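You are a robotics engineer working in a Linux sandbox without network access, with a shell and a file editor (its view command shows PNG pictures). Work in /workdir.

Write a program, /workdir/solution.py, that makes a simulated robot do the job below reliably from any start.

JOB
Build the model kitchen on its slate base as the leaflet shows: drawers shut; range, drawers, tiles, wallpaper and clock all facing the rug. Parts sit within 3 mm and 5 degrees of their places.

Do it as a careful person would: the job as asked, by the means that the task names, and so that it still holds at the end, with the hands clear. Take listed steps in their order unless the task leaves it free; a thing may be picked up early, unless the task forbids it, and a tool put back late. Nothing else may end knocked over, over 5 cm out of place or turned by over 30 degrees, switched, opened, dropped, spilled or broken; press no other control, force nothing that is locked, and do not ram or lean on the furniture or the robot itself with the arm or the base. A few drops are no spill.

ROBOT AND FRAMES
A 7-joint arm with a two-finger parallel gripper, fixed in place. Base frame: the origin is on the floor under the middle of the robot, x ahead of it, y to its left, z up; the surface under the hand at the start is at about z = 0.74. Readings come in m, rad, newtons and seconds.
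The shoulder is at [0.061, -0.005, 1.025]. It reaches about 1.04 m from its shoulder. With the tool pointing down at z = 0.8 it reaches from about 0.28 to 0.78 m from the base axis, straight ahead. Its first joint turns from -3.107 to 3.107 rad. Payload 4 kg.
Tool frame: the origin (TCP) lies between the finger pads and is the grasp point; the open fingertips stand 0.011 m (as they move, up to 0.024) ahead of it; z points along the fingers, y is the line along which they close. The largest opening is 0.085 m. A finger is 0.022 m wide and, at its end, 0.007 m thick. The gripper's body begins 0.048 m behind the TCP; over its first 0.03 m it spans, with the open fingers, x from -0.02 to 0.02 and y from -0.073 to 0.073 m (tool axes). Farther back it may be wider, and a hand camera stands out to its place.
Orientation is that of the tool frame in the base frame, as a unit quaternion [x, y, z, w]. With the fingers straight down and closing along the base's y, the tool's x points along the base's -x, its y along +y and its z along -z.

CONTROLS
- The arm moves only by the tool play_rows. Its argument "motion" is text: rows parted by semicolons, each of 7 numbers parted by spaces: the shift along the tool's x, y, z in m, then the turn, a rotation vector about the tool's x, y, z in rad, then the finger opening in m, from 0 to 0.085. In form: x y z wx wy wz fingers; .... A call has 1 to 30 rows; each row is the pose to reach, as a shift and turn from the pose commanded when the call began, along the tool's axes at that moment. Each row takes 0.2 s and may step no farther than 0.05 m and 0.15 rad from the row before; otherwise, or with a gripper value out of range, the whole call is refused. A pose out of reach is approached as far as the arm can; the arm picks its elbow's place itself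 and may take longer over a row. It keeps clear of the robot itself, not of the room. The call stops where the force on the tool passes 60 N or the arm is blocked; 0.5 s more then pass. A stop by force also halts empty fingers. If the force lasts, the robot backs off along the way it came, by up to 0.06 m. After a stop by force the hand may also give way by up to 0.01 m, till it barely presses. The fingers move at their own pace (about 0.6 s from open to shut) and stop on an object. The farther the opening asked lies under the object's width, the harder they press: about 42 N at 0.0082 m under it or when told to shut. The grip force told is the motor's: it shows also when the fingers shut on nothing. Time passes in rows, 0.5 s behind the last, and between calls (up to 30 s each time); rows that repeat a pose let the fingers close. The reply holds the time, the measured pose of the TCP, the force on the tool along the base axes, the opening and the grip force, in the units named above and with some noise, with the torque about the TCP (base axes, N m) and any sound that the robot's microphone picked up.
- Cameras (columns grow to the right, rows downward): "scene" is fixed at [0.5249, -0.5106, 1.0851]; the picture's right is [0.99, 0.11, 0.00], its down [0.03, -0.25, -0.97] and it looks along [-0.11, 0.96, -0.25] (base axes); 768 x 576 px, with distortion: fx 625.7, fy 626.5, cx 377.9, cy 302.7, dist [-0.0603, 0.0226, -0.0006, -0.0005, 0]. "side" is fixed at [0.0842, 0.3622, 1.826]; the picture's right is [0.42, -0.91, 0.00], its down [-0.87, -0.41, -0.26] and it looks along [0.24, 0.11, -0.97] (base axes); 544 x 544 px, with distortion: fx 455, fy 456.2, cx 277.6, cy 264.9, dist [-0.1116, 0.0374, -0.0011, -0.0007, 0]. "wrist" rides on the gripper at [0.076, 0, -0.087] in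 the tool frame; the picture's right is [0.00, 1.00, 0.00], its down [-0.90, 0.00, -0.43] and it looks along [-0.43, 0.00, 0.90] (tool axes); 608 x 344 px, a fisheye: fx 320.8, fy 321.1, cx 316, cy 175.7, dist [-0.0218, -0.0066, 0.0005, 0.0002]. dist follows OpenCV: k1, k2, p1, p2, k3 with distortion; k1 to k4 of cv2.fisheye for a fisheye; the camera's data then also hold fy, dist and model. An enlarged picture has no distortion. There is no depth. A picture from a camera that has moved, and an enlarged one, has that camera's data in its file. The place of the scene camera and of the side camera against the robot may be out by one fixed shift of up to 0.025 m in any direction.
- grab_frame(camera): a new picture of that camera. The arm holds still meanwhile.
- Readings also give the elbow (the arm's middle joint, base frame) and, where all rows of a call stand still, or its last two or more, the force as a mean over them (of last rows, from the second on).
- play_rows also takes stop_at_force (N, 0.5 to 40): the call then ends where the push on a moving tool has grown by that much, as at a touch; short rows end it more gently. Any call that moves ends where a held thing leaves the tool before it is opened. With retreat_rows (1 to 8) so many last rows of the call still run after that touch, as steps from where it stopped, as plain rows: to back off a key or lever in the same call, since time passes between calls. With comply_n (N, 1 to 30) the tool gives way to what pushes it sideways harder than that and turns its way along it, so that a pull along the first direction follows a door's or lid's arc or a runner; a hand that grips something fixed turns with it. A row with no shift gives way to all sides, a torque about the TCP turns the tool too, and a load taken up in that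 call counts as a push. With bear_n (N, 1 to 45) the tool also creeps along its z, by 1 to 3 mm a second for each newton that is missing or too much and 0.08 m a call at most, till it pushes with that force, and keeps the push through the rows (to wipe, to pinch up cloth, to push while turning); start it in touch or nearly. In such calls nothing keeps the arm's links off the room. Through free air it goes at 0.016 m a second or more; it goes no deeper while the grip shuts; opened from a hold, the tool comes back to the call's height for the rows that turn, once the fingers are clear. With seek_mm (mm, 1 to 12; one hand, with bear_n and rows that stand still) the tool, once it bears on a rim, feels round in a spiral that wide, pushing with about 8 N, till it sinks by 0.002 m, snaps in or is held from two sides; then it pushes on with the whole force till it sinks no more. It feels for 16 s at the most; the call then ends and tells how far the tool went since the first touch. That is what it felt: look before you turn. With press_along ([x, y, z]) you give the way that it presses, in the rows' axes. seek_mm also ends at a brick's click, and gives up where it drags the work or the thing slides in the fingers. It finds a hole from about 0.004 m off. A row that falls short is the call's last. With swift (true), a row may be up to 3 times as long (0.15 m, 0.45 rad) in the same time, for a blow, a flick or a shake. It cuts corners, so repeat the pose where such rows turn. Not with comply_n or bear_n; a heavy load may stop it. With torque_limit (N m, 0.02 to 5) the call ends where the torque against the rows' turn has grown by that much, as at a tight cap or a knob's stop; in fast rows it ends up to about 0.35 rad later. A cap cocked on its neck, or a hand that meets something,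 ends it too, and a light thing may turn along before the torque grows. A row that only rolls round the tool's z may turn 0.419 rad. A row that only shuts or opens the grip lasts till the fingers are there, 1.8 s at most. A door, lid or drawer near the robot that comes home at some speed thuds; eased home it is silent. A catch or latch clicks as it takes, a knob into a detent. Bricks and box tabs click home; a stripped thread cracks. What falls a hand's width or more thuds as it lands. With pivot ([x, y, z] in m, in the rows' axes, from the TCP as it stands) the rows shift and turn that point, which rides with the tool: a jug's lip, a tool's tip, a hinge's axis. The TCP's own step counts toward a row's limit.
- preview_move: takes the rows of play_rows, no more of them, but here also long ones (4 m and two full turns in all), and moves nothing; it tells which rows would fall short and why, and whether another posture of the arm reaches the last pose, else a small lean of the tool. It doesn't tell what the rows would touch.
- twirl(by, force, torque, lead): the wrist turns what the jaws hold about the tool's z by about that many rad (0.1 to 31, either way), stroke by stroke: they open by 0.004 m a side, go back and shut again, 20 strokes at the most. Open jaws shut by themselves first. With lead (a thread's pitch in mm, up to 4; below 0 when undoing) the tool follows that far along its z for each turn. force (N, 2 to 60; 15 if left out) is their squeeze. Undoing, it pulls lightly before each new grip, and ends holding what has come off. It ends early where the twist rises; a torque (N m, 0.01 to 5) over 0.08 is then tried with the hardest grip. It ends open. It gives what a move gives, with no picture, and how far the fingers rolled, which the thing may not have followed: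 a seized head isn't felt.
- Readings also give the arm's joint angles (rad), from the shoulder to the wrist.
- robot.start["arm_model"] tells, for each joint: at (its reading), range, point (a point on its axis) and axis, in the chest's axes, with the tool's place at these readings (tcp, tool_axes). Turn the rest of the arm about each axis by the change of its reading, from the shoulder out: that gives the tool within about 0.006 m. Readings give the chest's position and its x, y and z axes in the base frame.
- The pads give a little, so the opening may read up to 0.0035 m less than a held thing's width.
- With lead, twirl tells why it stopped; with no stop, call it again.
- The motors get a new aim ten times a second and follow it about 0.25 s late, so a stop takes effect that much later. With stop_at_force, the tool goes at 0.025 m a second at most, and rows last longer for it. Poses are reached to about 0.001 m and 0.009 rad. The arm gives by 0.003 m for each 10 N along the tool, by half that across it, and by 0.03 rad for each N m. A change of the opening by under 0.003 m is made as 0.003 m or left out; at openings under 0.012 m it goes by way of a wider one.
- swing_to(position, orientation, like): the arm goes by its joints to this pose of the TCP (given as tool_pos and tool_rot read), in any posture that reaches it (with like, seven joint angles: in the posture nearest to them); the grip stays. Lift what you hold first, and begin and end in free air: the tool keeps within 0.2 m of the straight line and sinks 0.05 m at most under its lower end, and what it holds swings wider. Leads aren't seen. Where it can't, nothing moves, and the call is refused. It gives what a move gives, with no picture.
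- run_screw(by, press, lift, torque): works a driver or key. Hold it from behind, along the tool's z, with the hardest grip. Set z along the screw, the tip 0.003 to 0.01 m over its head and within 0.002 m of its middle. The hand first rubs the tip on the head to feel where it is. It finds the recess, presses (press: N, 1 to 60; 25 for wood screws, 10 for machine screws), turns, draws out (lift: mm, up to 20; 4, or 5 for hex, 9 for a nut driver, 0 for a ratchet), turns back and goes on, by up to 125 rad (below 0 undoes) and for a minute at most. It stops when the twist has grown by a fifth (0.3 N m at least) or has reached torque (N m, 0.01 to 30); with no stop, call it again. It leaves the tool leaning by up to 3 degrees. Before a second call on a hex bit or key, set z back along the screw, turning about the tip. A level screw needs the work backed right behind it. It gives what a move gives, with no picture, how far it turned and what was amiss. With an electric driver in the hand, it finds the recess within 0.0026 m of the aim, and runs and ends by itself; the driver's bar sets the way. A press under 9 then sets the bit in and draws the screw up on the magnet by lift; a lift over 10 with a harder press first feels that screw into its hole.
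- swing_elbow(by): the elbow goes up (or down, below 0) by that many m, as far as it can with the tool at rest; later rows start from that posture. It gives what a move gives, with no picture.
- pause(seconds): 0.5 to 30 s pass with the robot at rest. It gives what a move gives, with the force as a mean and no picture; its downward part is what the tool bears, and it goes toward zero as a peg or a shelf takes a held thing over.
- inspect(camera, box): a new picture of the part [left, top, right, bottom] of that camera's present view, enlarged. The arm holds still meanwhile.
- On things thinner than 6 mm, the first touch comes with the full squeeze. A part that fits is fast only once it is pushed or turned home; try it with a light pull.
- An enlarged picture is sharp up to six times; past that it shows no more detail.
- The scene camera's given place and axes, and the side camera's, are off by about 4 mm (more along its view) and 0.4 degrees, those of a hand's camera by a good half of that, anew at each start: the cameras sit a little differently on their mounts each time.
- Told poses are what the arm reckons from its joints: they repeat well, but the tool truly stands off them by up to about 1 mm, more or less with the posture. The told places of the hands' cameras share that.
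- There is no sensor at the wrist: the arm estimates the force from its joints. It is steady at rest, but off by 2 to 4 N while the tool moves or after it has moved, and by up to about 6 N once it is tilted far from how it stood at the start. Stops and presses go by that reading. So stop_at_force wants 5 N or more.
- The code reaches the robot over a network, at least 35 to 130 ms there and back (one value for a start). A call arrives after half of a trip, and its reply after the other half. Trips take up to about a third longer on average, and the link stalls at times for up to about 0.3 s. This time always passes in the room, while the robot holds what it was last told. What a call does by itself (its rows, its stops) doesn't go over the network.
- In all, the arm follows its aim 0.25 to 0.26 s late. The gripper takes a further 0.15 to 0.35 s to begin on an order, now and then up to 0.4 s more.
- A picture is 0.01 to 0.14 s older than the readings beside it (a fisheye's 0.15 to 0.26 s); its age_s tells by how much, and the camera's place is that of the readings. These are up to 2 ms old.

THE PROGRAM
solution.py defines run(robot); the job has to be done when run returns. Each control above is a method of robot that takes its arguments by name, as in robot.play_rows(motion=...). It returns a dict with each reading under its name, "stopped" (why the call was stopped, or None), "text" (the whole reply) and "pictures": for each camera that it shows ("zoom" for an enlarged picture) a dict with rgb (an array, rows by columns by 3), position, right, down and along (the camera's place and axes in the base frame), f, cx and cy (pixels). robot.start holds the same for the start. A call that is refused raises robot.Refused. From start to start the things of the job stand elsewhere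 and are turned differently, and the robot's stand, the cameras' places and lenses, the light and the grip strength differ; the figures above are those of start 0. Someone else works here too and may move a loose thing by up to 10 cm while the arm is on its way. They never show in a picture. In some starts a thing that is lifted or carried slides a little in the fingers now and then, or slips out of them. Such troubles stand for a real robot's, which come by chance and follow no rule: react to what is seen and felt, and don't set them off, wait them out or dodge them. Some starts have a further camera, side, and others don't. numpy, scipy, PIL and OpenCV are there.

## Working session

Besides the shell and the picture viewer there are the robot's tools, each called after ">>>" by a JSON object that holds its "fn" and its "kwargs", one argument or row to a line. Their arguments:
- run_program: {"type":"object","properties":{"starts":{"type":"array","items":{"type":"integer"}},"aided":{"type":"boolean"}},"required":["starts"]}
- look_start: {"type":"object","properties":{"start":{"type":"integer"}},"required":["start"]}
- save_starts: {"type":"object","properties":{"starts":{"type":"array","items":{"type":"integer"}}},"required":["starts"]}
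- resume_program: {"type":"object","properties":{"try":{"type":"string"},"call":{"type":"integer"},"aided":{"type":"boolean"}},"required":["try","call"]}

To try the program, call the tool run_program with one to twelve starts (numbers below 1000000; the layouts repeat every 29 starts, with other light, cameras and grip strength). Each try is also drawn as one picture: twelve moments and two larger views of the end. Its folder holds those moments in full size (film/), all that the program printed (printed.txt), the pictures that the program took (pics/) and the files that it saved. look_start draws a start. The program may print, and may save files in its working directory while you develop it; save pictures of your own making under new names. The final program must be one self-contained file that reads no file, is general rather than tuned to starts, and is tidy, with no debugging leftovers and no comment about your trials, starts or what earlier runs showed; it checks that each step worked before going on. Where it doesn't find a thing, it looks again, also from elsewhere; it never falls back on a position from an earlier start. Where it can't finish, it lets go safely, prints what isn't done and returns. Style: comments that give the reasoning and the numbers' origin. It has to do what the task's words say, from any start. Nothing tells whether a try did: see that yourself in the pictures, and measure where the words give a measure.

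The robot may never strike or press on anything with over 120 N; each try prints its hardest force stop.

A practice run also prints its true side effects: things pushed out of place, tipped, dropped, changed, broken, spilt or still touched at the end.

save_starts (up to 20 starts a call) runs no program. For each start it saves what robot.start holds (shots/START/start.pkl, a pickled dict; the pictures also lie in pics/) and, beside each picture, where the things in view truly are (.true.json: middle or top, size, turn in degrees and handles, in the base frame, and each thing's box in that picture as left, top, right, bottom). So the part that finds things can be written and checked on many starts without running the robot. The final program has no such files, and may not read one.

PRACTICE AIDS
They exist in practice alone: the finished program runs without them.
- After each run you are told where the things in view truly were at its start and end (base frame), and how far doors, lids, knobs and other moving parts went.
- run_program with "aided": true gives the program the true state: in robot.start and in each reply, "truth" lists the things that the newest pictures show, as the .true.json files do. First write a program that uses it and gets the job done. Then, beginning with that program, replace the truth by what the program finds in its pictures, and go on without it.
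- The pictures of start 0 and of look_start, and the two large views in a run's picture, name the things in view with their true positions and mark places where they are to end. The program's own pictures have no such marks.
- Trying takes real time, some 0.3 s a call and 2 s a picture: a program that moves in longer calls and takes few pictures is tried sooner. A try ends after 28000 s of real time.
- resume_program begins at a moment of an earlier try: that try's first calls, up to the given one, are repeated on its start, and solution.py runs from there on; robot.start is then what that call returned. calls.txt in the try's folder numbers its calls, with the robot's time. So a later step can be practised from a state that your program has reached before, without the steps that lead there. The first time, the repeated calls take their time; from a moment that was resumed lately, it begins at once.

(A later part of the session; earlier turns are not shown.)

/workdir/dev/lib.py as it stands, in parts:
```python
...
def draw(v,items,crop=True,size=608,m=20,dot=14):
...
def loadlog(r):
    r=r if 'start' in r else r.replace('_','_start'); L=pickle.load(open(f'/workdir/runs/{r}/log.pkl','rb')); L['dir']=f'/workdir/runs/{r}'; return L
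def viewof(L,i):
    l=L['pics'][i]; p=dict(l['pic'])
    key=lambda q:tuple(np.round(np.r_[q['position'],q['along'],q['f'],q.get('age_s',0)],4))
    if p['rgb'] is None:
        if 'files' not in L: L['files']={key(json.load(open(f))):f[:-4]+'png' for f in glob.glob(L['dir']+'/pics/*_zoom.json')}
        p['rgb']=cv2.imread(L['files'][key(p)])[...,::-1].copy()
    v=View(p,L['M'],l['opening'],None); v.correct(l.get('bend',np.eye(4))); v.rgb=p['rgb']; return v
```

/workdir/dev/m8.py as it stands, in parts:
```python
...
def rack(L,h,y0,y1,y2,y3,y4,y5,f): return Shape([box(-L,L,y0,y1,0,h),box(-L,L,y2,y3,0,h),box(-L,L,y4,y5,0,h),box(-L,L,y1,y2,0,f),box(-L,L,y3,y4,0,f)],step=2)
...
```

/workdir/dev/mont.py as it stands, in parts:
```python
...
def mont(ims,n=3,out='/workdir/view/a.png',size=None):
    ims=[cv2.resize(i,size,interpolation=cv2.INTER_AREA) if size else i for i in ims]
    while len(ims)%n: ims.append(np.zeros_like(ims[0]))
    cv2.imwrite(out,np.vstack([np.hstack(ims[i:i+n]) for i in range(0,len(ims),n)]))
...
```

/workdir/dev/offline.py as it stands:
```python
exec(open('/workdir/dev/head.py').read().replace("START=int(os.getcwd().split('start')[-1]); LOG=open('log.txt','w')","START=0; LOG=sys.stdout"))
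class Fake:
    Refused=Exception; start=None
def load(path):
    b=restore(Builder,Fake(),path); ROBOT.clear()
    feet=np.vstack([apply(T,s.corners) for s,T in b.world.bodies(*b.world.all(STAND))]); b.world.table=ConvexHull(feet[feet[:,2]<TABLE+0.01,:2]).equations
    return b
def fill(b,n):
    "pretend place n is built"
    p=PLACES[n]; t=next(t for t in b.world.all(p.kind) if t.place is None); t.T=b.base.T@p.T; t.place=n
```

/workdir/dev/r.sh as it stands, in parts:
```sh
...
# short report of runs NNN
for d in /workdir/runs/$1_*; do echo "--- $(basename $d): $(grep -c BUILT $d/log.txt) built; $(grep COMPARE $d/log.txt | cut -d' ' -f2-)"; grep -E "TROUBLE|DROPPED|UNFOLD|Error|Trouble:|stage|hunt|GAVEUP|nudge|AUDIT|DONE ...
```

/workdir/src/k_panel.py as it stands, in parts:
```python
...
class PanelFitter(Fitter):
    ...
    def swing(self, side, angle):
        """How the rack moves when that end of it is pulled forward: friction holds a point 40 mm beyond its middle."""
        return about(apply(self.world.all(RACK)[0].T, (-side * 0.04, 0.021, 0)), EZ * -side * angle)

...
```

View /workdir/view/a.png

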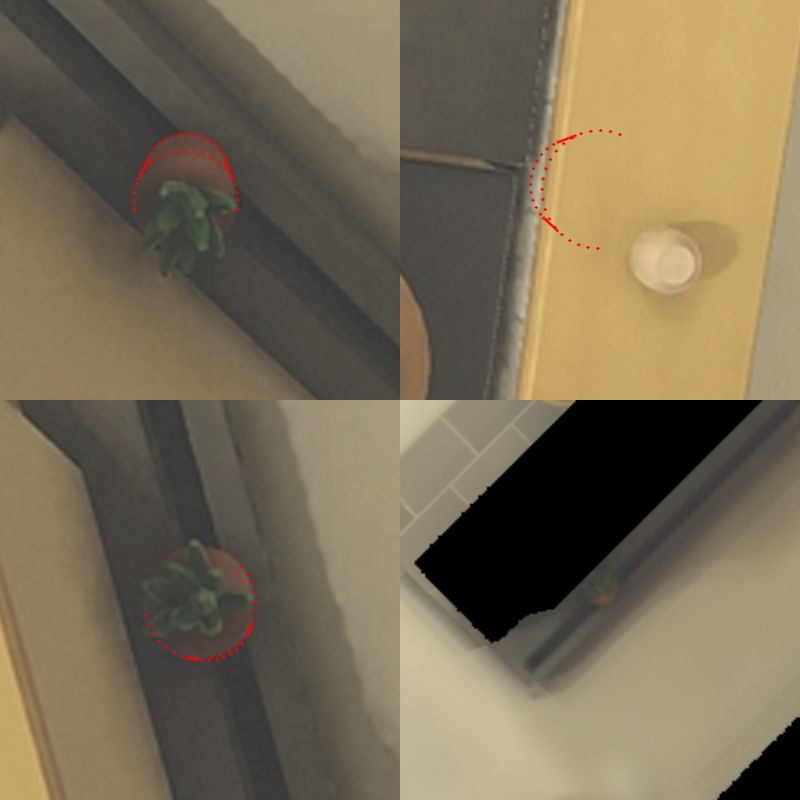

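```bash
cd /workdir; cat src/k_panel.py; dev/l.sh 050_start41 170 | awk -F'[][]' '$2>=1500 && $2<=1592' | head -30; python3 -c "
exec(open('dev/lib.py').read())
L=loadlog('050_41'); print(len(L['pics']))"
```

```text
# ---------------------------------------------------------------- the two panels

RACK_SLOT_DEPTH, RACK_SLOT_WIDTH = 18.5 * MM, 8 * MM
# The camera is 76 mm off the pads. Gripped this near to its end, a panel shows it that end down to the foot.
FROM_END, NIP = 58 * MM, 5.5 * MM
SLOT_TRIES = np.array([0, 0.4, -0.4, 0.8, -0.8, 1.3, -1.3]) * MM  # a slot is 0.6 mm wider than its panel
BEVEL = 0.5 * MM  # by which the rounded corner of a panel seems to stand back
PANEL_ROOM = 9 * MM  # by which the fingers open wider than a panel
SLACK_GRIP = 3.5 * MM  # the same at first, so that a panel that rocks after a finger is stopped before it tips


def panel_grasp(kind, side, depth, skew=0.0):
    """The tool's pose on a panel's top edge, near the end on that side, and the gap that the panel fills.

    Fingers that lean forward by `skew` touch it with just the front pad's tip and along the back of its top.
    """
    length, half, height = kind.shape.hi
    lean, width = turn(EX * skew), 2 * half * np.cos(skew) + depth * np.sin(skew)
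    tip = np.array([side * (length - FROM_END), -half, height - depth]) + lean @ EY * width / 2
    R = lean @ np.c_[side * EX, -side * EY, -EZ]
    return pose(tip - R[:, 2] * fingertip(width), R), width


def nip_depth(kind, skew):
    """The depth at which the back pad overlaps the panel by NIP."""
    return (NIP + 2 * kind.shape.hi[1] * np.sin(skew)) / np.cos(skew)


def edge_on(view, C, half, height):
    """Finds a panel's end in a picture that looks down along it. C is about the pose of its top corner, x outward.

    Returns how far out that corner truly is, how far out the toe under it, and how far aside the toe.
    The outline narrows from the corner to the toe. Slots and shadows would fit a toe as well, so all of
    it is scored at once, to the pixel; the panel is brighter than the slate.
    """
    light = view.packed[..., 0] * TONE_STEP
    slopes = [(cv2.Sobel(light, -1, *d, scale=1 / 8), np.ones(size)) for d, size in (((1, 0), (1, 9)), ((0, 1), (9, 1)))]
    sideways, downward = (slope / (cv2.dilate(np.abs(slope), near) + EDGE_CONTRAST) for slope, near in slopes)

    def at(*xyz):
        return view.project(apply(C, np.stack(np.broadcast_arrays(*xyz), -1)))

    def support(a, b, peaks, count):
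        """Pixels of edge along the lines from a to b, less what chance gives."""
        u = (a[..., None, :] + (np.arange(count)[:, None] + 0.5) / count * (b - a)[..., None, :])
        return (sample(peaks, u.reshape(-1, count, 2)).mean(1).reshape(u.shape[:-2]) - 0.3) * np.linalg.norm(b - a, axis=-1)

    corner, toe = np.ix_(spaced(0.02, 0.5 * MM), spaced(0.04, 0.4 * MM))
    sides = [(y, sideways * np.sign((at(0, 0, 0) - at(0, y, 0))[0])) for y in (-half, half)]
    tops = sum(support(at(-0.022, y, 0), at(corner, y, 0), np.abs(peaks), 60) for y, peaks in sides)
    sides = [(y, np.maximum(peaks, -0.5 * peaks)) for y, peaks in sides]
    asides, scores = spaced(4 * MM, 0.3 * MM), []
    for aside in asides:
        ends = [support(at(corner, y, 0), at(toe, aside + y, -height), peaks, 20) for y, peaks in sides]
        foot = support(at(toe, aside - 0.8 * half, -height), at(toe, aside + 0.8 * half, -height), np.maximum(downward, 0), 5)
        scores.append(tops + sum(ends) + 4 * foot - (0.5 * np.abs(corner) + np.abs(toe) + 10 * abs(aside)) / MM)
    scores = np.where(at(toe, 0, -height)[..., 1] < at(corner, 0, 0)[..., 1] - 15, scores, -np.inf)
    k, i, j = np.unravel_index(scores.argmax(), scores.shape)
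    return corner.flat[i] + BEVEL, toe.flat[j], asides[k]


class Stuck(Trouble):
    """The held part has met a rim."""


class PanelFitter(Fitter):
    """Draws the panels from their rack and sets them into the base."""

    nipped = False  # whether the held panel still has its foot in the rack
    first_grasp = None  # the tool's pose on the held panel before any sliding

    def fit_racked(self, panel, views, reaches=CLOSE_FIT):
        """Measures the rack and a panel in it, which may lean either way in its slot."""
        rack = self.world.all(RACK)[0]
        fit = self.fit(rack, views, reaches=reaches)
        if fit.share > SEEN and fit.length > 0.15 and not self.on_base(panel):
            panel.T, rack.T = fit.T @ inv(rack.T) @ panel.T, fit.T
        fit = self.fit(panel, views, reaches=reaches)
        if fit.share < SEEN:
            raise Lost(panel, "has been moved")
        panel.T = fit.T

    def study_rack(self, panel):
        self.fit_racked(panel, self.slant_views(panel), (8, 6, 5, 4, 3) + CLOSE_FIT)

    def grip_point(self):
        """The point of the held panel in the middle of what the pads cover."""
        tip = apply(inv(self.hold), EZ * fingertip(self.arm.opening))
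        return np.array([tip[0], 0, (tip[2] + self.held.shape.hi[2]) / 2])

    def measure_panel(self, nipped=False):
        """Finds the held panel's pose in the fingers; tells whether it has turned between the pads.

        Edge-on, only its top and its near end show. How far it has slid along the fingers takes a touch to tell.
        """
        (length, half, height), side = self.held.shape.hi, np.sign(self.hold[0, 0])
        view = self.arm.picture(apply(self.arm.tool @ self.hold, (side * (length - 0.015), 0, 0.75 * height)), 0.04)
        if not self.holding():
            raise Trouble(f"the {self.held.kind.name} has slipped out of the fingers")
        grip = pose(self.grip_point())
        shape, before = transformed(self.held.shape, inv(grip)), view.tool @ self.hold @ grip
        shape.grazing = 0.0
        top, end = shape.p[:, 2] > shape.hi[2] - 0.1 * MM, side * shape.p[:, 0] > (side * shape.corners[:, 0]).max() - 0.1 * MM
        toe = end & (shape.p[:, 2] < shape.lo[2] + 0.1 * MM)
        if nipped:  # its foot is still in the rack, and it is seen aslant with its pattern beside the edges
            shape, slack = shape.weighted(np.where(toe, 4, top != end)), (0, MM, 0, 0.02, 0.006, 0.005)
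            fit = max((refine(shape, before @ pose(EY * y * MM) @ spin(EX * lean * DEG), [view], (2, 1.2, 0.7, 0.5), slack)
                       for y in (0, -1) for lean in np.arange(-3, 3.1)), key=lambda fit: fit.evidence)
        else:
            T, ridge, across = before, shape.weighted(1 * (top & (side * (shape.p[:, 0] + grip[0, 3]) < length - 0.012))), (0, 0.3 * MM, 0, 0.02, 0, 0.005)
            for _ in range(2):
                T = refine(ridge, T, [view], (2.5, 1.2, 0.7, 0.4), (0, 0.5 * MM, 0, 0, 0, 0.005)).T
                # It seems thicker or thinner where it has slid.
                i, _, normal, offset, _, _ = view.match(ridge, T, 0.4 * MM)
                swell = np.median(offset * np.sign(normal @ T[:3, 1] * ridge.p[i, 1])) if len(i) else 0
                out, toe_out, aside = edge_on(view, T @ inv(grip) @ flat(side * length, 0, height, np.arccos(side)), half + swell, height)
                T = T @ pose(EX * side * out, turn(side * np.array([aside, out - toe_out, 0]) / height))
            T = refine(shape.weighted(4 * toe), T, [view], (0.7, 0.5), (0, 0, 0, 0, 0.003, 0)).T
            fit = refine(shape.weighted(1 * (top != end)), T, [view], (0.7, 0.5, 0.5), across)
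        D = inv(before) @ fit.T
        log(f"  panel#{len(SAVED) - 1} {fit.share:.2f} {fit.length / MM:.0f}", D[:3, 3] / MM, turn_of(D) / DEG, round(self.arm.opening / MM, 1))  # DEV
        SAVED[-1].setdefault("fits", []).append((self.held.kind.name, fit.T @ inv(grip)))  # DEV
        SAVED[-1]["hold"] = self.hold  # DEV
        if fit.share > SEEN:
            self.hold = inv(view.tool) @ fit.T @ inv(grip)
        elif not nipped:
            raise Trouble(f"the {self.held.kind.name} does not show in the fingers")
        return abs(turn_of(D)[1]) > 0.8 * DEG

    def touch_down(self, T):
        """Presses the held panel onto what it stands on at that pose, which tells how deep in the fingers it is.

        Returns whether the arm was held up; in a weak grip the panel may slide up the fingers instead.
        """
        for _ in range(4):
            self.way_back.append(self.arm.aim)
            stopped = not self.arm.follow([moved(self.arm.aim, -self.error(T) - EZ * 3.5 * MM)], 0.004, True, stop_at_force=1.5 * TOUCH)
            self.arm.pause()
            above = self.error(T)[2]
            log("  touched", self.error(T) / MM, self.arm.force)  # DEV
            self.hold = self.hold @ pose(EZ * -above)
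            if stopped or above > -2.5 * MM:
                return True
        return False

    def reach_round(self, panel, G, opening):
        """Brings the open fingers round the racked panel, along their own direction, and looks again on the way."""
        self.arm.grip, views = opening, []
        self.go(panel.T @ G @ pose(EZ * -0.06))
        for back in (0.035, 0.0):
            views.append(self.picture(apply(panel.T, G[:3, 3] + 0.03 * (G[:3, 0] - EZ)), 0.07))
            self.fit_racked(panel, views)
            self.enter(panel.T @ G @ pose(EZ * -back), **({} if back else {"stop_at_force": TOUCH}))

    def grip_panel(self, panel, G, width, squeeze):
        self.arm.set_grip(width - squeeze)
        self.arm.pause()
        log("  gripped", round(self.arm.opening / MM, 1), width / MM, self.arm.reply["grasp_force"], self.arm.force)  # DEV
        if self.arm.opening < width - 2.5 * MM:
            raise Lost(panel, "is not in the fingers")
        self.world.things.remove(panel)
        self.held, self.hold, self.width, self.way_back, self.first_grasp = panel, inv(G), 2 * panel.shape.hi[1], [], G

    def draw(self, upright):
        """Lifts the held panel out of its slot. It would wedge there, and take the rack along, if it leant by over 2 degrees."""
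        top = self.held.shape.hi * [0, 0, 1]
        shift = apply(upright, top) - apply(self.arm.aim @ self.hold, top)
        self.move([moved(self.arm.aim, shift + EZ * z) for z in (0.002, RACK_SLOT_DEPTH + 0.005)], stride=0.004)

    def stand_out(self, panel, upright, side, depth):
        """Gets a panel into a deep grip that fingers parallel to it cannot get to in the rack.

        Leaning fingers twist it the more the deeper they grip. So they only nip its edge, and draw it up
        and forward until it leans in the mouth of its slot. That holds its foot while they slide down it.
        """
        kind, half = panel.kind, panel.shape.hi[1]

        def notched(lean, inside=1.0, short=0.0):
            """Leaning over the slot's front rim, that far into the slot, or `short` of as far as it then goes."""
            inside = min(inside, (RACK_SLOT_WIDTH - 2 * half * np.cos(lean)) / np.sin(lean) - short)
            return upright @ pose((0, -RACK_SLOT_WIDTH / 2, RACK_SLOT_DEPTH), turn(EX * lean)) @ pose((0, half, -inside))

        def nip_fits(skew):
            G, width = panel_grasp(kind, side, nip_depth(kind, skew), skew)
            return self.fits_hand([panel.T @ G @ pose(EZ * -0.06), panel.T @ G, moved(upright @ G, EZ * 0.015)], width + PANEL_ROOM, panel)

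        def slide_fits(lean):
            poses = [moved(notched(lean) @ panel_grasp(kind, side, d)[0], EZ * z) for d in (NIP, depth) for z in (0, 0.015)]
            return self.fits_hand(poses, 2 * half + PANEL_ROOM, panel)

        skew = next(filter(nip_fits, np.arange(6, 45) * DEG), None)
        freed = next(filter(slide_fits, np.arange(18, 26) * DEG), None)  # at less the tile panel would slip back down
        if skew is None or freed is None:
            raise Trouble(f"no way to take the {kind.name}")
        lean = freed + 2 * DEG
        log("  nip", side, skew / DEG, lean / DEG)  # DEV
        G, width = panel_grasp(kind, side, nip_depth(kind, skew), skew)
        self.reach_round(panel, G, width + PANEL_ROOM)
        self.grip_panel(panel, G, width, width - 2 * half + 3 * MM)
        tilt, self.nipped = 0.0, True
        for stage in ([(1 * DEG, 17 * MM), (2 * DEG, 10 * MM), (3.5 * DEG, 6 * MM)], [(lean / 2, 4.5 * MM), (lean, 4.5 * MM)]):
            way = []
            for angle, inside in stage:
                # The nip is a hinge, and the fingers come parallel to the panel as that leans.
                self.hold = self.hold @ about(self.grip_point(), EX * skew * (angle - tilt) / lean)
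                way.append(notched(angle, inside, MM) @ inv(self.hold))
                tilt = angle
            self.way_back += [self.arm.aim] + way[:-1]
            self.move(way, stride=0.005, pressing=True)
            self.measure_panel(nipped=True)
            log("  notch", self.error(notched(angle, inside, MM)) @ upright[:3, :3] / MM, turn_of(inv(notched(angle)) @ self.arm.tool @ self.hold) / DEG, self.arm.force)  # DEV
        self.touch_down(notched(lean))
        snap(self, kind.name[:4] + "a", upright[:3, 3] + EZ * 0.08)  # DEV
        self.release(2 * half + PANEL_ROOM)
        G, width = panel_grasp(kind, side, depth)
        self.way_back, self.nipped = [], False
        self.move([notched(lean) @ G], stride=0.008)
        snap(self, kind.name[:4] + "b", upright[:3, 3] + EZ * 0.08)  # DEV
        self.grip_panel(panel, G, width, SQUEEZE)
        self.move([notched(freed, 4 * MM) @ G, moved(notched(freed) @ G, EZ * 0.015)], stride=0.004, pressing=True)
        self.measure_panel()
        snap(self, kind.name[:4] + "c", upright[:3, 3] + EZ * 0.08)  # DEV

    def fetch_panel(self, place):
        kind, rack, target = place.kind, self.world.all(RACK)[0], self.target(place)
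        panel = self.world.all(kind)[0]
        self.arm.tag = "panel"  # DEV
        self.study_rack(panel)
        upright = panel.T if self.on_base(panel) else rack.T @ pose((inv(rack.T) @ panel.T)[0, 3] * EX + IN_RACK[kind][:3, 3])
        # The end nearer to the robot first; the deeper the grip, the more it can slide before the panel is lost.
        sides = sorted((1, -1), key=lambda side: polar(moved(upright, side * 0.05 * upright[:3, 0]))[1])
        for side, depth in itertools.product(sides, np.arange(32, 15, -4) * MM):
            G, width = panel_grasp(kind, side, depth)
            if self.fits_hand([target @ G, moved(target @ G, EZ * 0.05)], width + PANEL_ROOM, panel):
                break
        else:
            raise Trouble(f"no way to set the {kind.name} in")
        log("plan", kind.name, side, depth)  # DEV
        if self.on_base(panel) or self.fits_hand([panel.T @ G, moved(panel.T @ G, EZ * 0.06)], width + PANEL_ROOM, panel):
            self.reach_round(panel, G, width + PANEL_ROOM)
            self.grip_panel(panel, G, width, SQUEEZE)
            self.measure_panel()
            self.draw(upright)
        else:
            self.stand_out(panel, upright, side, depth)
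        return panel

    def rack_group(self):
        rack = self.world.all(RACK)[0]
        return [rack] + [panel for panel in self.loose(*IN_RACK) if gap(*panel.body, *rack.body, 0.01) < 5 * MM and panel.T[2, 2] > 0.9]

    def swing(self, side, angle):
        """How the rack moves when that end of it is pulled forward: friction holds a point 40 mm beyond its middle."""
        return about(apply(self.world.all(RACK)[0].T, (-side * 0.04, 0.021, 0)), EZ * -side * angle)

    def rack_hook(self, side, angle):
        """A way to swing the rack: with the fingers round an end of the wall, low down, where that juts out of it."""
        group, wall, length = self.rack_group(), self.world.all(WALL)[0], WALL.shape.hi[0] / MM
        ends = [(EY, box(side * (length - 14), side * length, -3.5, 3.5, z - 7, z + 7)) for z in (40, 55, 70)]
        for grasp in grasps(WALL, [EZ], SKEWS[4:-4], ends):
            T, opening = wall.T @ grasp.G, grasp.openings[0]
            way = [self.swing(side, s * angle) @ T for s in (0.33, 0.67, 1)]
            if self.fits_hand([T @ pose(EZ * -0.06), T], opening, wall) and gap(hand(opening), T, *wall.body, 3 * MM) >= 3 * MM:
                if self.fits_hand(way + [way[-1] @ pose(EZ * -0.06)], opening, *group):
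                    return grasp
        return None

    def swing_rack(self, side, angle):
        wall = self.world.all(WALL)[0]
        self.arm.tag = "drag"  # DEV
        self.study_rack(wall)
        grasp = self.rack_hook(side, angle)
        if grasp is None:
            raise Trouble("no way to move the rack")
        log("swing rack", side, angle / DEG, grasp.G[:3, 3] / MM, grasp.G[:3, 2], grasp.skew / DEG)  # DEV
        self.reach_round(wall, grasp.G, grasp.openings[0])
        self.arm.set_grip(grasp.openings[1] - 3 * MM)
        D, self.way_back = self.swing(side, angle), []
        self.move([self.swing(side, s * angle) @ self.arm.aim for s in (0.33, 0.67, 1)], stride=0.005, pressing=True, stop_at_force=2 * TOUCH)
        log("  swung", self.arm.force)  # DEV
        snap(self, f"drag{len(SAVED)}", wall.T[:3, 3] + EZ * 0.08)  # DEV
        for thing in self.rack_group():
            thing.T = D @ thing.T
        self.arm.set_grip(grasp.openings[0])
        self.move([self.arm.aim @ pose(EZ * -0.06)])
        self.arm.grip = WIDE_OPEN
        self.find_group(self.rack_group())
        self.study_rack(wall)

    def slanted(self, place, corner, depth, along, slant=1.0):
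        """The pose of a long part whose corner is `depth` into the slot and `along` it, and whose other end is 6 mm higher."""
        side = np.sign(corner[0])
        return self.target(place) @ flat(side * along, 0, place.sink - depth) @ about(corner, EY * slant * 3 * MM / corner[0])

    def fit_slotted(self, thing, place, views):
        """Measures a long part in its slot; either end of it may be up to the slot's depth too high."""
        T, length = self.target(place), thing.shape.hi[0]
        rises = [(0, 0), (1, 1)] + [pair for rise in (0.33, 0.67, 1) for pair in ((0, rise), (rise, 0))]
        poses = [T @ pose(EZ * place.sink * (left + right) / 2, turn(EY * place.sink * (left - right) / (2 * length))) @ spin(EX * lean * DEG)
                 for left, right in rises for lean in ((-1.5, 0, 1.5) if thing.kind in IN_RACK else (0,))]
        slack = MM, 0.5 * MM if thing.kind in IN_RACK else 2 * MM, 1.5 * MM, 0.01, 0.01, 0.005
        others, ends = self.world.bodies(thing), np.outer((length, -length), EX)
        fits = [refine(thing.shape, U, views, (3,) + CLOSE_FIT, slack, others, blur=BLUR) for U in poses]
        # Its long level edges fit as well at other heights if it leans, but it cannot be lower than the slot's floor.
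        fits = [fit for fit in fits if apply(inv(T) @ fit.T, ends)[:, 2].min() > -1.5 * MM]
        home = self.fit(thing, views, T)
        fit = max(fits + [home], key=lambda fit: fit.share + 0.05 * (fit is home))
        if apply(inv(T) @ fit.T, ends)[:, 2].max() < 2.5 * MM:  # within the error of measuring: nothing would hold it there
            log("  seated", (inv(T) @ fit.T)[:3, 3] / MM, round(home.share, 2)) if fit is not home else None  # DEV
            fit = fit._replace(T=home.T)
        log(f"  slotted#{len(SAVED) - 1} {fit.share:.2f} {fit.length / MM:.0f}", (inv(T) @ fit.T)[:3, 3] / MM, turn_of(inv(T) @ fit.T) / DEG)  # DEV
        SAVED[-1].setdefault("fits", []).append((thing.kind.name, fit.T))  # DEV
        return fit

    def slant_views(self, thing):
        """Views of a long part from the front left and the front right."""
        self.arm.grip, X = WIDE_OPEN, apply(thing.T, 0.6 * thing.shape.hi * EZ)
        return self.looks((around(X, 0.04), 0.33, EZ + thing.T[:3, :3] @ (side, -0.9, 0), 0.17, [thing]) for side in (-0.5, 0.5))

    def ease_in(self, place, corner, along, beyond):
        """Sets a long part in, one corner first and `along` short of the slot's end.

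        Aiming `beyond` its place, the corner slides up to that end, so that the other one clears the rim.
        """
        thing, last = self.held, self.slanted(place, corner, 4 * MM, along)
        self.feel_in(last, 4 * MM, np.outer(SLOT_TRIES, last[:3, 1]))
        start = moved(self.arm.aim, -last[:3, 0] * (self.error(last) @ last[:3, 0]))
        for depth, along, slant in ((4 * MM, beyond, 1), (7 * MM, beyond, 0.7), (9 * MM, beyond / 2, 0.3), (place.sink, 0, 0)):
            T = self.slanted(place, corner, min(depth, place.sink), along, slant)
            self.enter(T @ inv(last) @ start, stride=0.002, pressing=True)
            self.arm.pause()
            log("  ease", round(depth / MM), self.error(T) @ T[:3, :3] / MM, turn_of(inv(T) @ self.arm.tool @ self.hold) / DEG, self.arm.force)  # DEV
            if self.error(T)[2] > 1.5 * MM + 0.15 * depth:
                snap(self, thing.kind.name[:4] + "stuck", T[:3, 3] + EZ * 0.05)  # DEV
                raise Stuck(f"the {thing.kind.name} stuck on its way in")
        self.release(self.width + SLACK_GRIP)
        self.arm.pause()
        self.arm.set_grip(self.width + PANEL_ROOM)
        # It may have turned in the fingers with one end up on the rim, which shows only from the side.
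        views = self.rise(thing)
        fit = self.fit_slotted(thing, place, views + self.slant_views(thing))
        snap(self, thing.kind.name[:4], self.base.T[:3, 3] + EZ * 0.08)  # DEV
        if fit.share < SEEN:
            raise Lost(thing, "did not stay where it was put", True)
        thing.T = fit.T
        if apply(inv(self.target(place)) @ fit.T, np.outer((1, -1), corner))[:, 2].max() > 2.5 * MM:
            raise Trouble(f"the {thing.kind.name} is not all the way in")

    def stand(self, T, again):
        """Stands the held panel on the base at that pose, which tells how deep it is in the fingers, and lifts it again.

        Tells whether it stood level; if not, the push has turned it between the pads.
        """
        panel = self.held
        self.steer(moved(T, EZ * 0.012))
        if not self.touch_down(T):
            raise Trouble(f"the {panel.kind.name} finds no footing")
        standing = self.arm.tool
        self.steer(moved(T, EZ * 0.005))
        self.way_back = []
        turned = self.measure_panel()
        if turned:
            self.hold = self.hold @ pose(EZ * (T[2, 3] - lowest([(panel.shape, standing @ self.hold)])))
        far, angle = np.linalg.norm((inv(self.hold) - self.first_grasp)[:3, 3] * [0.5, 0, 1]), apart(inv(self.hold), self.first_grasp)[1]
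        # If it turns again, or little is left of the grip, it stands between the loose fingers while they take a new one.
        if turned and again or not turned and (far > 7 * MM or angle > 6 * DEG):
            log("REGRIP", far / MM, angle / DEG)  # DEV
            self.steer(T, pressing=True)
            self.release(self.width + 4 * MM)
            self.move([pose(np.r_[panel.T[:2, 3], T[2, 3]], T[:3, :3]) @ self.first_grasp], stride=0.005)
            self.grip_panel(panel, self.first_grasp, self.width, SQUEEZE)
            return False
        return not turned

    def slot_in(self, place):
        """Sets a panel into the base. The picture shows its corner and the slot side by side."""
        corner, views, along = np.sign(self.hold[0, 0]) * self.held.shape.hi * EX, [], -3 * MM
        self.arm.tag = "slot"  # DEV
        behind = flat(0, 7.5 * MM, place.sink)  # on the strip of the base behind the slot

        def measure_base():
            views.append(self.picture(apply(self.target(place), 0.7 * corner + EZ * place.sink), 0.09))
            self.shift(self.base, self.fit(self.base, views).T)

        self.go(moved(self.target(place) @ behind, EZ * 0.014) @ inv(self.hold))
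        self.measure_panel()
        for attempt in range(6):
            measure_base()
            if self.stand(self.target(place) @ behind, attempt % 2):
                self.square_up(self.slanted(place, corner, -0.004, along))
                measure_base()
                if not self.measure_panel():
                    self.steer(self.slanted(place, corner, -0.003, along))
                    log("  corner", apply(inv(self.target(place)) @ self.arm.tool @ self.hold, corner) / MM - corner / MM, turn_of(inv(self.target(place)) @ self.arm.tool @ self.hold) / DEG)  # DEV
                    return self.ease_in(place, corner, along, 1.8 * MM)
            self.enter(moved(self.arm.aim, EZ * 0.008))
        raise Trouble(f"the {self.held.kind.name} keeps sliding in the fingers")

    def cap(self, place, plan):
        """Sets the mantel on the tile panel. It hides that from above, so the panel is measured from in front."""
        self.arm.tag = "mantel"  # DEV
        corner, along = np.sign(self.hold[0, 0]) * TILES.shape.hi * EX, 2 * MM
        tiles, front = self.part_at(place.on), -self.target(place)[:3, 1]
        # The groove finds the panel's top from 0.5 mm off, and the arm lands no better than that.
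        for aside in np.array([0.2, 0.7, 0.2, -0.3, 1.0, -0.6]) * MM:
            self.approach(place, np.eye(4), [EZ * (place.sink + height) + front * 0.028 for height in (0.025, 0.008)])
            tiles.T = moved(tiles.T, front * aside)
            self.square_up(self.slanted(place, corner, -0.006, along))
            self.check_hold()
            self.steer(self.slanted(place, corner, -0.003, along))
            try:
                return self.ease_in(place, corner, along, -0.8 * MM)
            except Stuck:
                log("STUCK mantel")  # DEV
                self.back_out()
        raise Trouble("the mantel does not go onto the tile panel")
[1520]   fit#251 mantel 0.81 1609 [-0.08 -0.01 -0.  ] -0.1 
[1520]   fit#251 mantel 0.76 1603 [-0.07 -0.01 -0.  ] -0.1 
[1520]   marks 0.66
[1520]   marks 0.09
[1539]   fit#253 rack 0.80 1752 [0.88 0.92 0.  ] -1.0 
[1539]   fit#253 wallpaper wall 0.91 1566 [-0.91  1.21 -0.01] 0.4 lean 0.38
[1539] swing rack 1 18.0 [125.     0.    48.93] [-0.64  0.   -0.77] -0.0
[1557]   fit#254 rack 0.77 460 [-0.75 -0.36  0.  ] 0.3 
[1557]   fit#254 wallpaper wall 0.97 159 [ 0.63 -0.77  0.  ] -0.1 lean -0.12
[1559]   fit#255 rack 0.76 852 [-0.07  0.11  0.  ] -0.0 
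[1559]   fit#255 wallpaper wall 0.95 330 [ 0.09 -0.    0.  ] 0.0 lean -0.00
[1565]   swung [-1.4  0.4 -0.9]
[1591] group rack [((0.31), ([-12.46, -13.13,  -0.  ])), ((0.31), ([29.58, 20.16, -0.  ])), ((0.22), ([127.61, 216.28,  -0.  ]))]
[1591] TROUBLE the rack is nowhere to be seen
[1591] Traceback (most recent call last):
260
```

```bash
cd /workdir; grep -h "group rack" runs/04[4-9]_*/log.txt runs/050_*/log.txt | sed 's/np.float64//g; s/array//g; s/  */ /g' | cut -c1-110; cat > dev/p41.py <<'EOF'
exec(open('/workdir/dev/offline.py').read())
SAVED.append({})
b=load('050_start41/cp_14.pkl'); L=loadlog('050_41')
V=[viewof(L,i) for i in range(256,260)]
F=dict(L['pics'][255]['fits']); rack,wall=b.world.all(RACK)[0],b.world.all(WALL)[0]; rack.T=F['rack']; wall.T=F['wallpaper wall']
D=b.swing(1,18*DEG)
for t in (rack,wall): t.T=D@t.T
mont([draw(v,[rack.body,wall.body],crop=False,size=600) for v in V],2)
EOF
python3 dev/p41.py
```

```text
[415] group rack [((0.4), ([ 0.17, -2.74, -0. ])), ((0.4), ([50.92, 2.32, 0. ]))]
[848] group rack [((0.46), ([-2.17, 0.57, 0. ])), ((0.3), ([-42.08, -36.8 , 0. ])), ((0.26), ([164.62, 144.13,
[881] group rack [((0.5), ([ 2.64, 1.85, -0. ])), ((0.32), ([-36.73, -40.18, -0. ])), ((0.21), ([ 72.13, 234.9
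[3144] group rack [((0.59), ([0.3 , 0.16, 0. ])), ((0.37), ([ 5.33, -5.16, 0. ])), ((0.28), ([-24.97, -23.89, 
[3220] group rack [((0.6), ([0.59, 0.16, 0. ])), ((0.38), ([ 3.19, -2.6 , 0. ])), ((0.27), ([-24.44, -23.7 , 0
[3298] group rack [((0.5), ([0.4 , 0.23, 0. ])), ((0.31), ([ 20.27, -20.65, 0. ])), ((0.25), ([ -7.15, -42.81,
[1454] group rack [((0.45), ([-3.77, -5.46, 0. ])), ((0.34), ([28.64, 21.16, 0. ])), ((0.3), ([-19.36, -18.33,
[1656] group rack [((0.46), ([3.59, 1.71, 0. ])), ((0.37), ([32.12, 32.65, 0. ])), ((0.34), ([35.62, 83.69, 0.
[485] group rack [((0.49), ([-4.18, -6.32, 0. ])), ((0.32), ([ 51.64, -11.14, 0. ]))]
[1306] group rack [((0.47), ([-4.01, -6.85, -0. ])), ((0.33), ([44.17, -9.27, -0. ]))]
[1482] group rack [((0.56), ([3.17, 2.8 , 0. ])), ((0.3), ([16.1 , 50.22, 0. ])), ((0.22), ([102.86, 213.86, 0
[439] group rack [((0.5), ([-3.75, -6.56, -0. ])), ((0.34), ([-24.36, -18.47, -0. ])), ((0.32), ([40.32, 6.25,
[584] group rack [((0.55), ([ 3.66, 2.58, -0. ])), ((0.35), ([16.71, 59.91, -0. ])), ((0.28), ([-32.9, -29.3, 
[619] group rack [((0.51), ([-4.22, -1.15, -0. ])), ((0.32), ([ 73.83, -20.53, -0. ])), ((0.31), ([ 38.07, -13
[783] group rack [((0.52), ([ 1.59, -0.36, -0. ])), ((0.32), ([46.5 , -2.47, -0. ])), ((0.32), ([22.74, -1.48,
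[528] group rack [((0.53), ([-3.94, -6.21, 0. ])), ((0.33), ([-27.65, -12.8 , -0. ])), ((0.32), ([43.32, 0.86,
[675] group rack [((0.55), ([ 3.56, 2.65, -0. ])), ((0.35), ([34.37, 29.61, -0. ])), ((0.29), ([135.56, 185.79
[1172] group rack [((0.49), ([-2.77, -7.18, -0. ])), ((0.3), ([41.81, 1.82, -0. ])), ((0.26), ([183.1, 136.9, 
[1364] group rack [((0.46), ([3.71, 1.42, 0. ])), ((0.3), ([36.05, 26.59, 0. ])), ((0.27), ([111.04, 207.81, 0
[1591] group rack [((0.31), ([-12.46, -13.13, -0. ])), ((0.31), ([29.58, 20.16, -0. ])), ((0.22), ([127.61, 21
[553] group rack [((0.41), ([53.07, 0.83, -0. ])), ((0.4), ([ 0.1 , -2.13, -0. ])), ((0.27), ([-127.71, 130.36
[856] group rack [((0.5), ([-1.79, -0.06, 0. ])), ((0.31), ([-38.2 , -40.24, 0. ])), ((0.22), ([-133.78, 134.5
```

View /workdir/view/a.png

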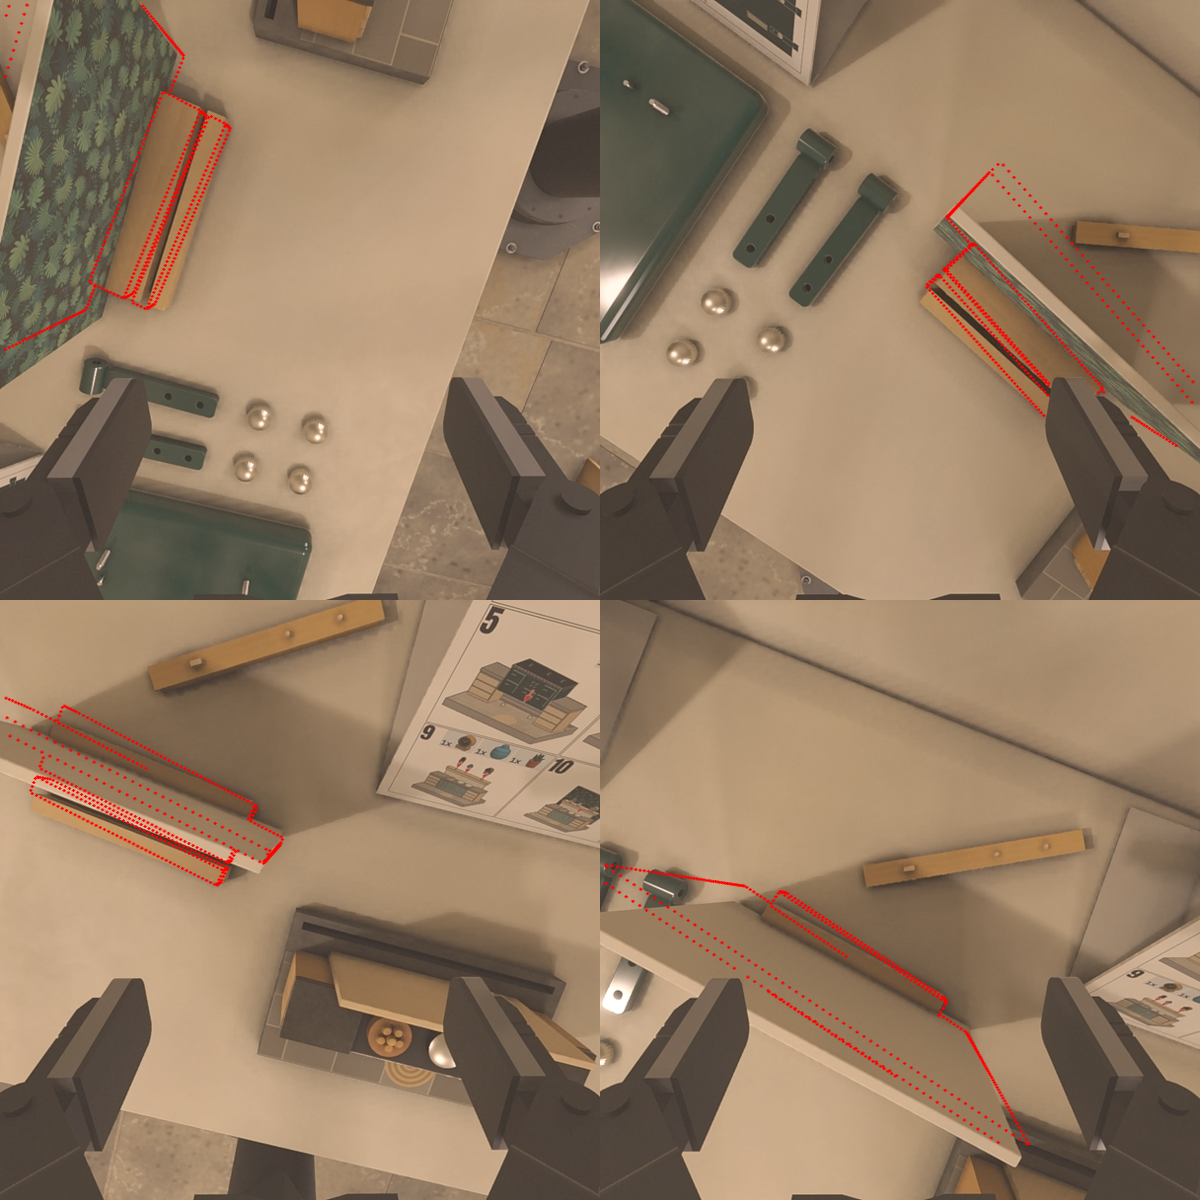

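```bash
cd /workdir; cp -r src src_050; sed -n '/^def search/,/^class Chart/p' src/c_view.py; grep -n "def spaced" -A4 src/a_geom.py; cat dev/head.py | head -60
```

```text
def search(shape, poses, shifts, views, step, others=()):
    """Score of every pose under every shift, by how well the model's edges lie on the pictures'."""
    scores = np.zeros((len(poses), len(shifts)))
    for k, T in enumerate(poses):
        total = 0
        for view in views:
            i = view.outline(shape, T, others)
            i = i[::1 + len(i) // 160]
            if len(i) < 3:
                continue
            X, span = apply(T, shape.p[i]), shape.span[i] @ T[:3, :3].T
            along = view.project(X + span / 2) - view.project(X - span / 2)
            length, (dx, dy) = np.linalg.norm(along, axis=1), unit(along).T
            octave = round(np.log2(0.8 * step * view.f / np.linalg.norm(T[:3, 3] - view.eye)))
            seen = sample(view.field(2.0 ** np.clip(octave, 0, 3)), view.project(X[:, None] + shifts))
            scores[k] += (length * (dy * dy - dx * dx)) @ seen[..., 0] - (length * 2 * dx * dy) @ seen[..., 1]
            total += length.sum()
        scores[k] /= max(total, 1e-9)
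    return scores


class Fit(NamedTuple):
    T: np.ndarray
    share: float  # of the model's edges that were found in the pictures
    length: float  # of the model's edges

    @property
    def evidence(self):
        """Edges found, less what chance would give; unlike the share it grows with the detail explained."""
        return self.length * (self.share - 0.4)


def refine(shape, T, views, reaches, slack, others=(), riders=(), blur=0.0):
    """Fits the pose to the pictures' edges, searching within each of `reaches` (mm) in turn.

    `slack` gives how far the pose may be expected to lie from T: three shifts and three turns in
    T's own axes, 0 for those that are known. `riders` are further shapes, with their poses in T's frame.
    An edge counts as found within the reach, or within `blur` pixels if that is more.
    """
    start, slack = T, np.maximum(slack, 1e-7)
    for reach in np.multiply(reaches, MM):
        parts = [(shape, T)] + [(rider, T @ D) for rider, D in riders]
        found = [view.match(*part, reach, [*others, *parts[:k], *parts[k + 1:]]) for k, part in enumerate(parts) for view in views]
        if sum(len(f[0]) for f in found) < 6:
            return Fit(T, 0.0, 0.0)
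        X, normal, offset, weight, length = (np.concatenate([f[k] for f in found]) for k in range(1, 6))
        J = np.c_[normal @ T[:3, :3], np.cross(X - T[:3, 3], normal) @ T[:3, :3]]
        gone = np.r_[apply(inv(start), T[:3, 3]), turn_of(inv(start) @ T)]
        x = np.zeros(6)
        for limit in np.linspace(1.3, 0.6, 5) * reach:
            # Every 10 mm of edge counts as one measurement that is good to a quarter of the reach.
            w = weight * tukey(offset - J @ x, limit) * length / (10 * MM) / (reach / 4) ** 2
            x = np.linalg.solve(J.T @ (J * w[:, None]) + np.diag(slack ** -2), J.T @ (w * offset) - gone / slack ** 2)
        T = T @ pose(x[:3], turn(x[3:]))
        pixel = np.concatenate([np.linalg.norm(f[1] - view.eye, axis=1) / view.f for f, view in zip(found, itertools.cycle(views))])
        share = np.sum(length * np.sqrt(weight) * tukey(offset - J @ x, np.maximum(reach, blur * pixel))) / length.sum()
    return Fit(T, share, length.sum())


class Chart:
exec(open('/workdir/dev/lib.py').read())
START=int(os.getcwd().split('start')[-1]); LOG=open('log.txt','w'); ROBOT=[]
def log(*a):
    print(f"[{ROBOT[0].arm.reply['time_s']:.0f}]" if ROBOT else '',*a,file=LOG,flush=True)
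def dump(b):
    pickle.dump(dict(pics=SAVED,M=b.arm.mount,B=b.base and b.base.T,things=[(t.kind.name,t.T,t.place) for t in b.world.things],fences=b.world.fences,tones=b.table_tones),open('log.pkl','wb'))
NAME={'model unit carcass':CARCASS,'model drawer':DRAWER,'model worktop':WORKTOP,'model range':RANGE,'model scone board':SCONES,'model hotplate lid':LID,'model tile panel':TILES,'model wallpaper wall':WALL}
def compare(b):
    out=[]
    for t in truth(START):
        k=NAME[t['name']]; c=np.array(t['centre'][:2]); m=min(b.world.all(k),key=lambda x:np.linalg.norm(x.centre[:2]-c),default=None)
        if m is None: out.append(k.name[:4]+' MISSING'); continue
        d=np.linalg.norm(m.centre[:2]-c)/MM; a=wrap((yaw_of(m.T)-t['yaw']*DEG)*k.turns)/max(k.turns,1)/DEG
        if d>2.5 or abs(a)>2: out.append(f"{k.name[:4]} {d:.1f}mm {a:.0f}deg")
    log('COMPARE',out)
class Counted:
    """counts calls so that checkpoints can be resumed"""
    def __init__(s,r,n=0): s.r=r; s.n=n; s.start=r.start; s.Refused=r.Refused
    def __getattr__(s,k):
        f=getattr(s.r,k)
        def g(**kw):
            s.n+=1; return f(**kw)
        return g
KINDS={k.name:k for k in list(globals().values()) if isinstance(k,Kind)}
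def checkpoint(b,name):
    a=b.arm; th=b.world.things
    st=dict(n=b.robot.n,things=[(t.kind.name,{k:v for k,v in t.__dict__.items() if k not in('kind','shape','support')},th.index(t.support) if getattr(t,'support',None) else None) for t in th],fences=b.world.fences,table=b.world.table,
            arm={k:getattr(a,k) for k in('lens','mount','offset','aim','grip','reply','errors','bend')},start=b.robot.start,
            b={k:v for k,v in b.__dict__.items() if k not in('robot','arm','world','base','held','trace','reserved','lost')})
    pickle.dump(st,open(f'cp_{name}.pkl','wb')); log('CHECKPOINT',name,b.robot.n)
def restore(cls,robot,path):
    st=pickle.load(open('/workdir/runs/'+path,'rb')); r=Counted(robot,st['n']); r.start=st['start']; b=cls(r); ROBOT.append(b)
    b.arm.__dict__.update({'bend':np.eye(4),**st['arm']}); b.arm.note(st['arm']['reply']); b.__dict__.update(st['b']); b.world.fences=st['fences']; b.world.table=st.get('table',st['b'].get('table'))
    for n,d,_ in st['things']:
        t=b.world.add(KINDS.get(n) or Kind("scene camera", Shape([box(-80, 80, -80, 80, -350, 80)], step=20)),None); t.__dict__.update(d)
    for t,(_,_,k) in zip(b.world.things,st['things']):
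        if k is not None: t.support=b.world.things[k]
    b.base=b.world.all(BASE)[0]
    return b
def snap(b,name,X,half=0.16,cam='scene'):
    p=b.robot.start['pictures'][cam]; d=X-p['position']; z=d@p['along']
    u=np.array([d@p['right'],d@p['down']])/z*p['f']+[p['cx'],p['cy']]; s=half/z*p['f']; W=np.array(p['rgb'].shape[1::-1])
    u=np.clip(u,s,W-s); r=b.robot.inspect(camera=cam,box=[int(v) for v in (*(u-s),*(u+s))])
    cv2.imwrite(f'my_{name}.png',r['pictures']['zoom']['rgb'][...,::-1])
def wobble(b,thing,place,width):
    T0=b.arm.aim; tg=b.base.T@place.T; side=np.sign((inv(tg)@T0)[0,0])
    def top():
        v=b.arm.picture(apply(b.arm.tool,(0.03,0,0.0)),0.035); X=np.array([[side*thing.shape.hi[0]-side*0.012,0,thing.shape.hi[2] if thing.kind in IN_RACK else 0.0173]])
        sh=thing.shape.weighted((np.abs(thing.shape.p[:,2]-X[0,2])<1e-4).astype(int))
        f=max((refine(sh,tg@flat(0,y*MM,0),[v],(1,0.7,0.5),(0.1*MM,MM,0,0,0,0.003)) for y in np.arange(-5,5.1,1)),key=lambda f:f.share)
        return round((inv(tg)@f.T)[1,3]/MM,2),round(f.share,2)
    log('WOBBLE first',top(),'hand',apply(inv(tg),b.arm.tool[:3,3])[1]/MM)
    for off in (0,1.2,-1.2,2.2,-2.2,0):
        b.arm.set_grip(width-2*MM)
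        b.move([moved(T0,tg[:3,1]*(off+2)*MM),moved(T0,tg[:3,1]*off*MM)] if off==0 else [moved(T0,tg[:3,1]*off*MM)],pressing=True) if 0 else b.move([moved(T0,tg[:3,1]*off*MM)],pressing=True)
        a=top(); b.arm.set_grip(width+14*MM); c=top(); b.arm.pause(3); log('WOBBLE',off,'held',a,'free',c,'later',top())
_log=log; TROUBLES=[0]
def log(*a):
    _log(*a); TROUBLES[0]+=bool(a) and a[0]=='TROUBLE'
    if ROBOT and a and (a[0]=='TROUBLE' or str(a[0]).startswith('hunt')) and (ROBOT[0].arm.reply['time_s']>LIMIT[0] or TROUBLES[0]>LIMIT[1] or 'nowhere' in str(a[1:])): raise KeyboardInterrupt('dev abort')
```

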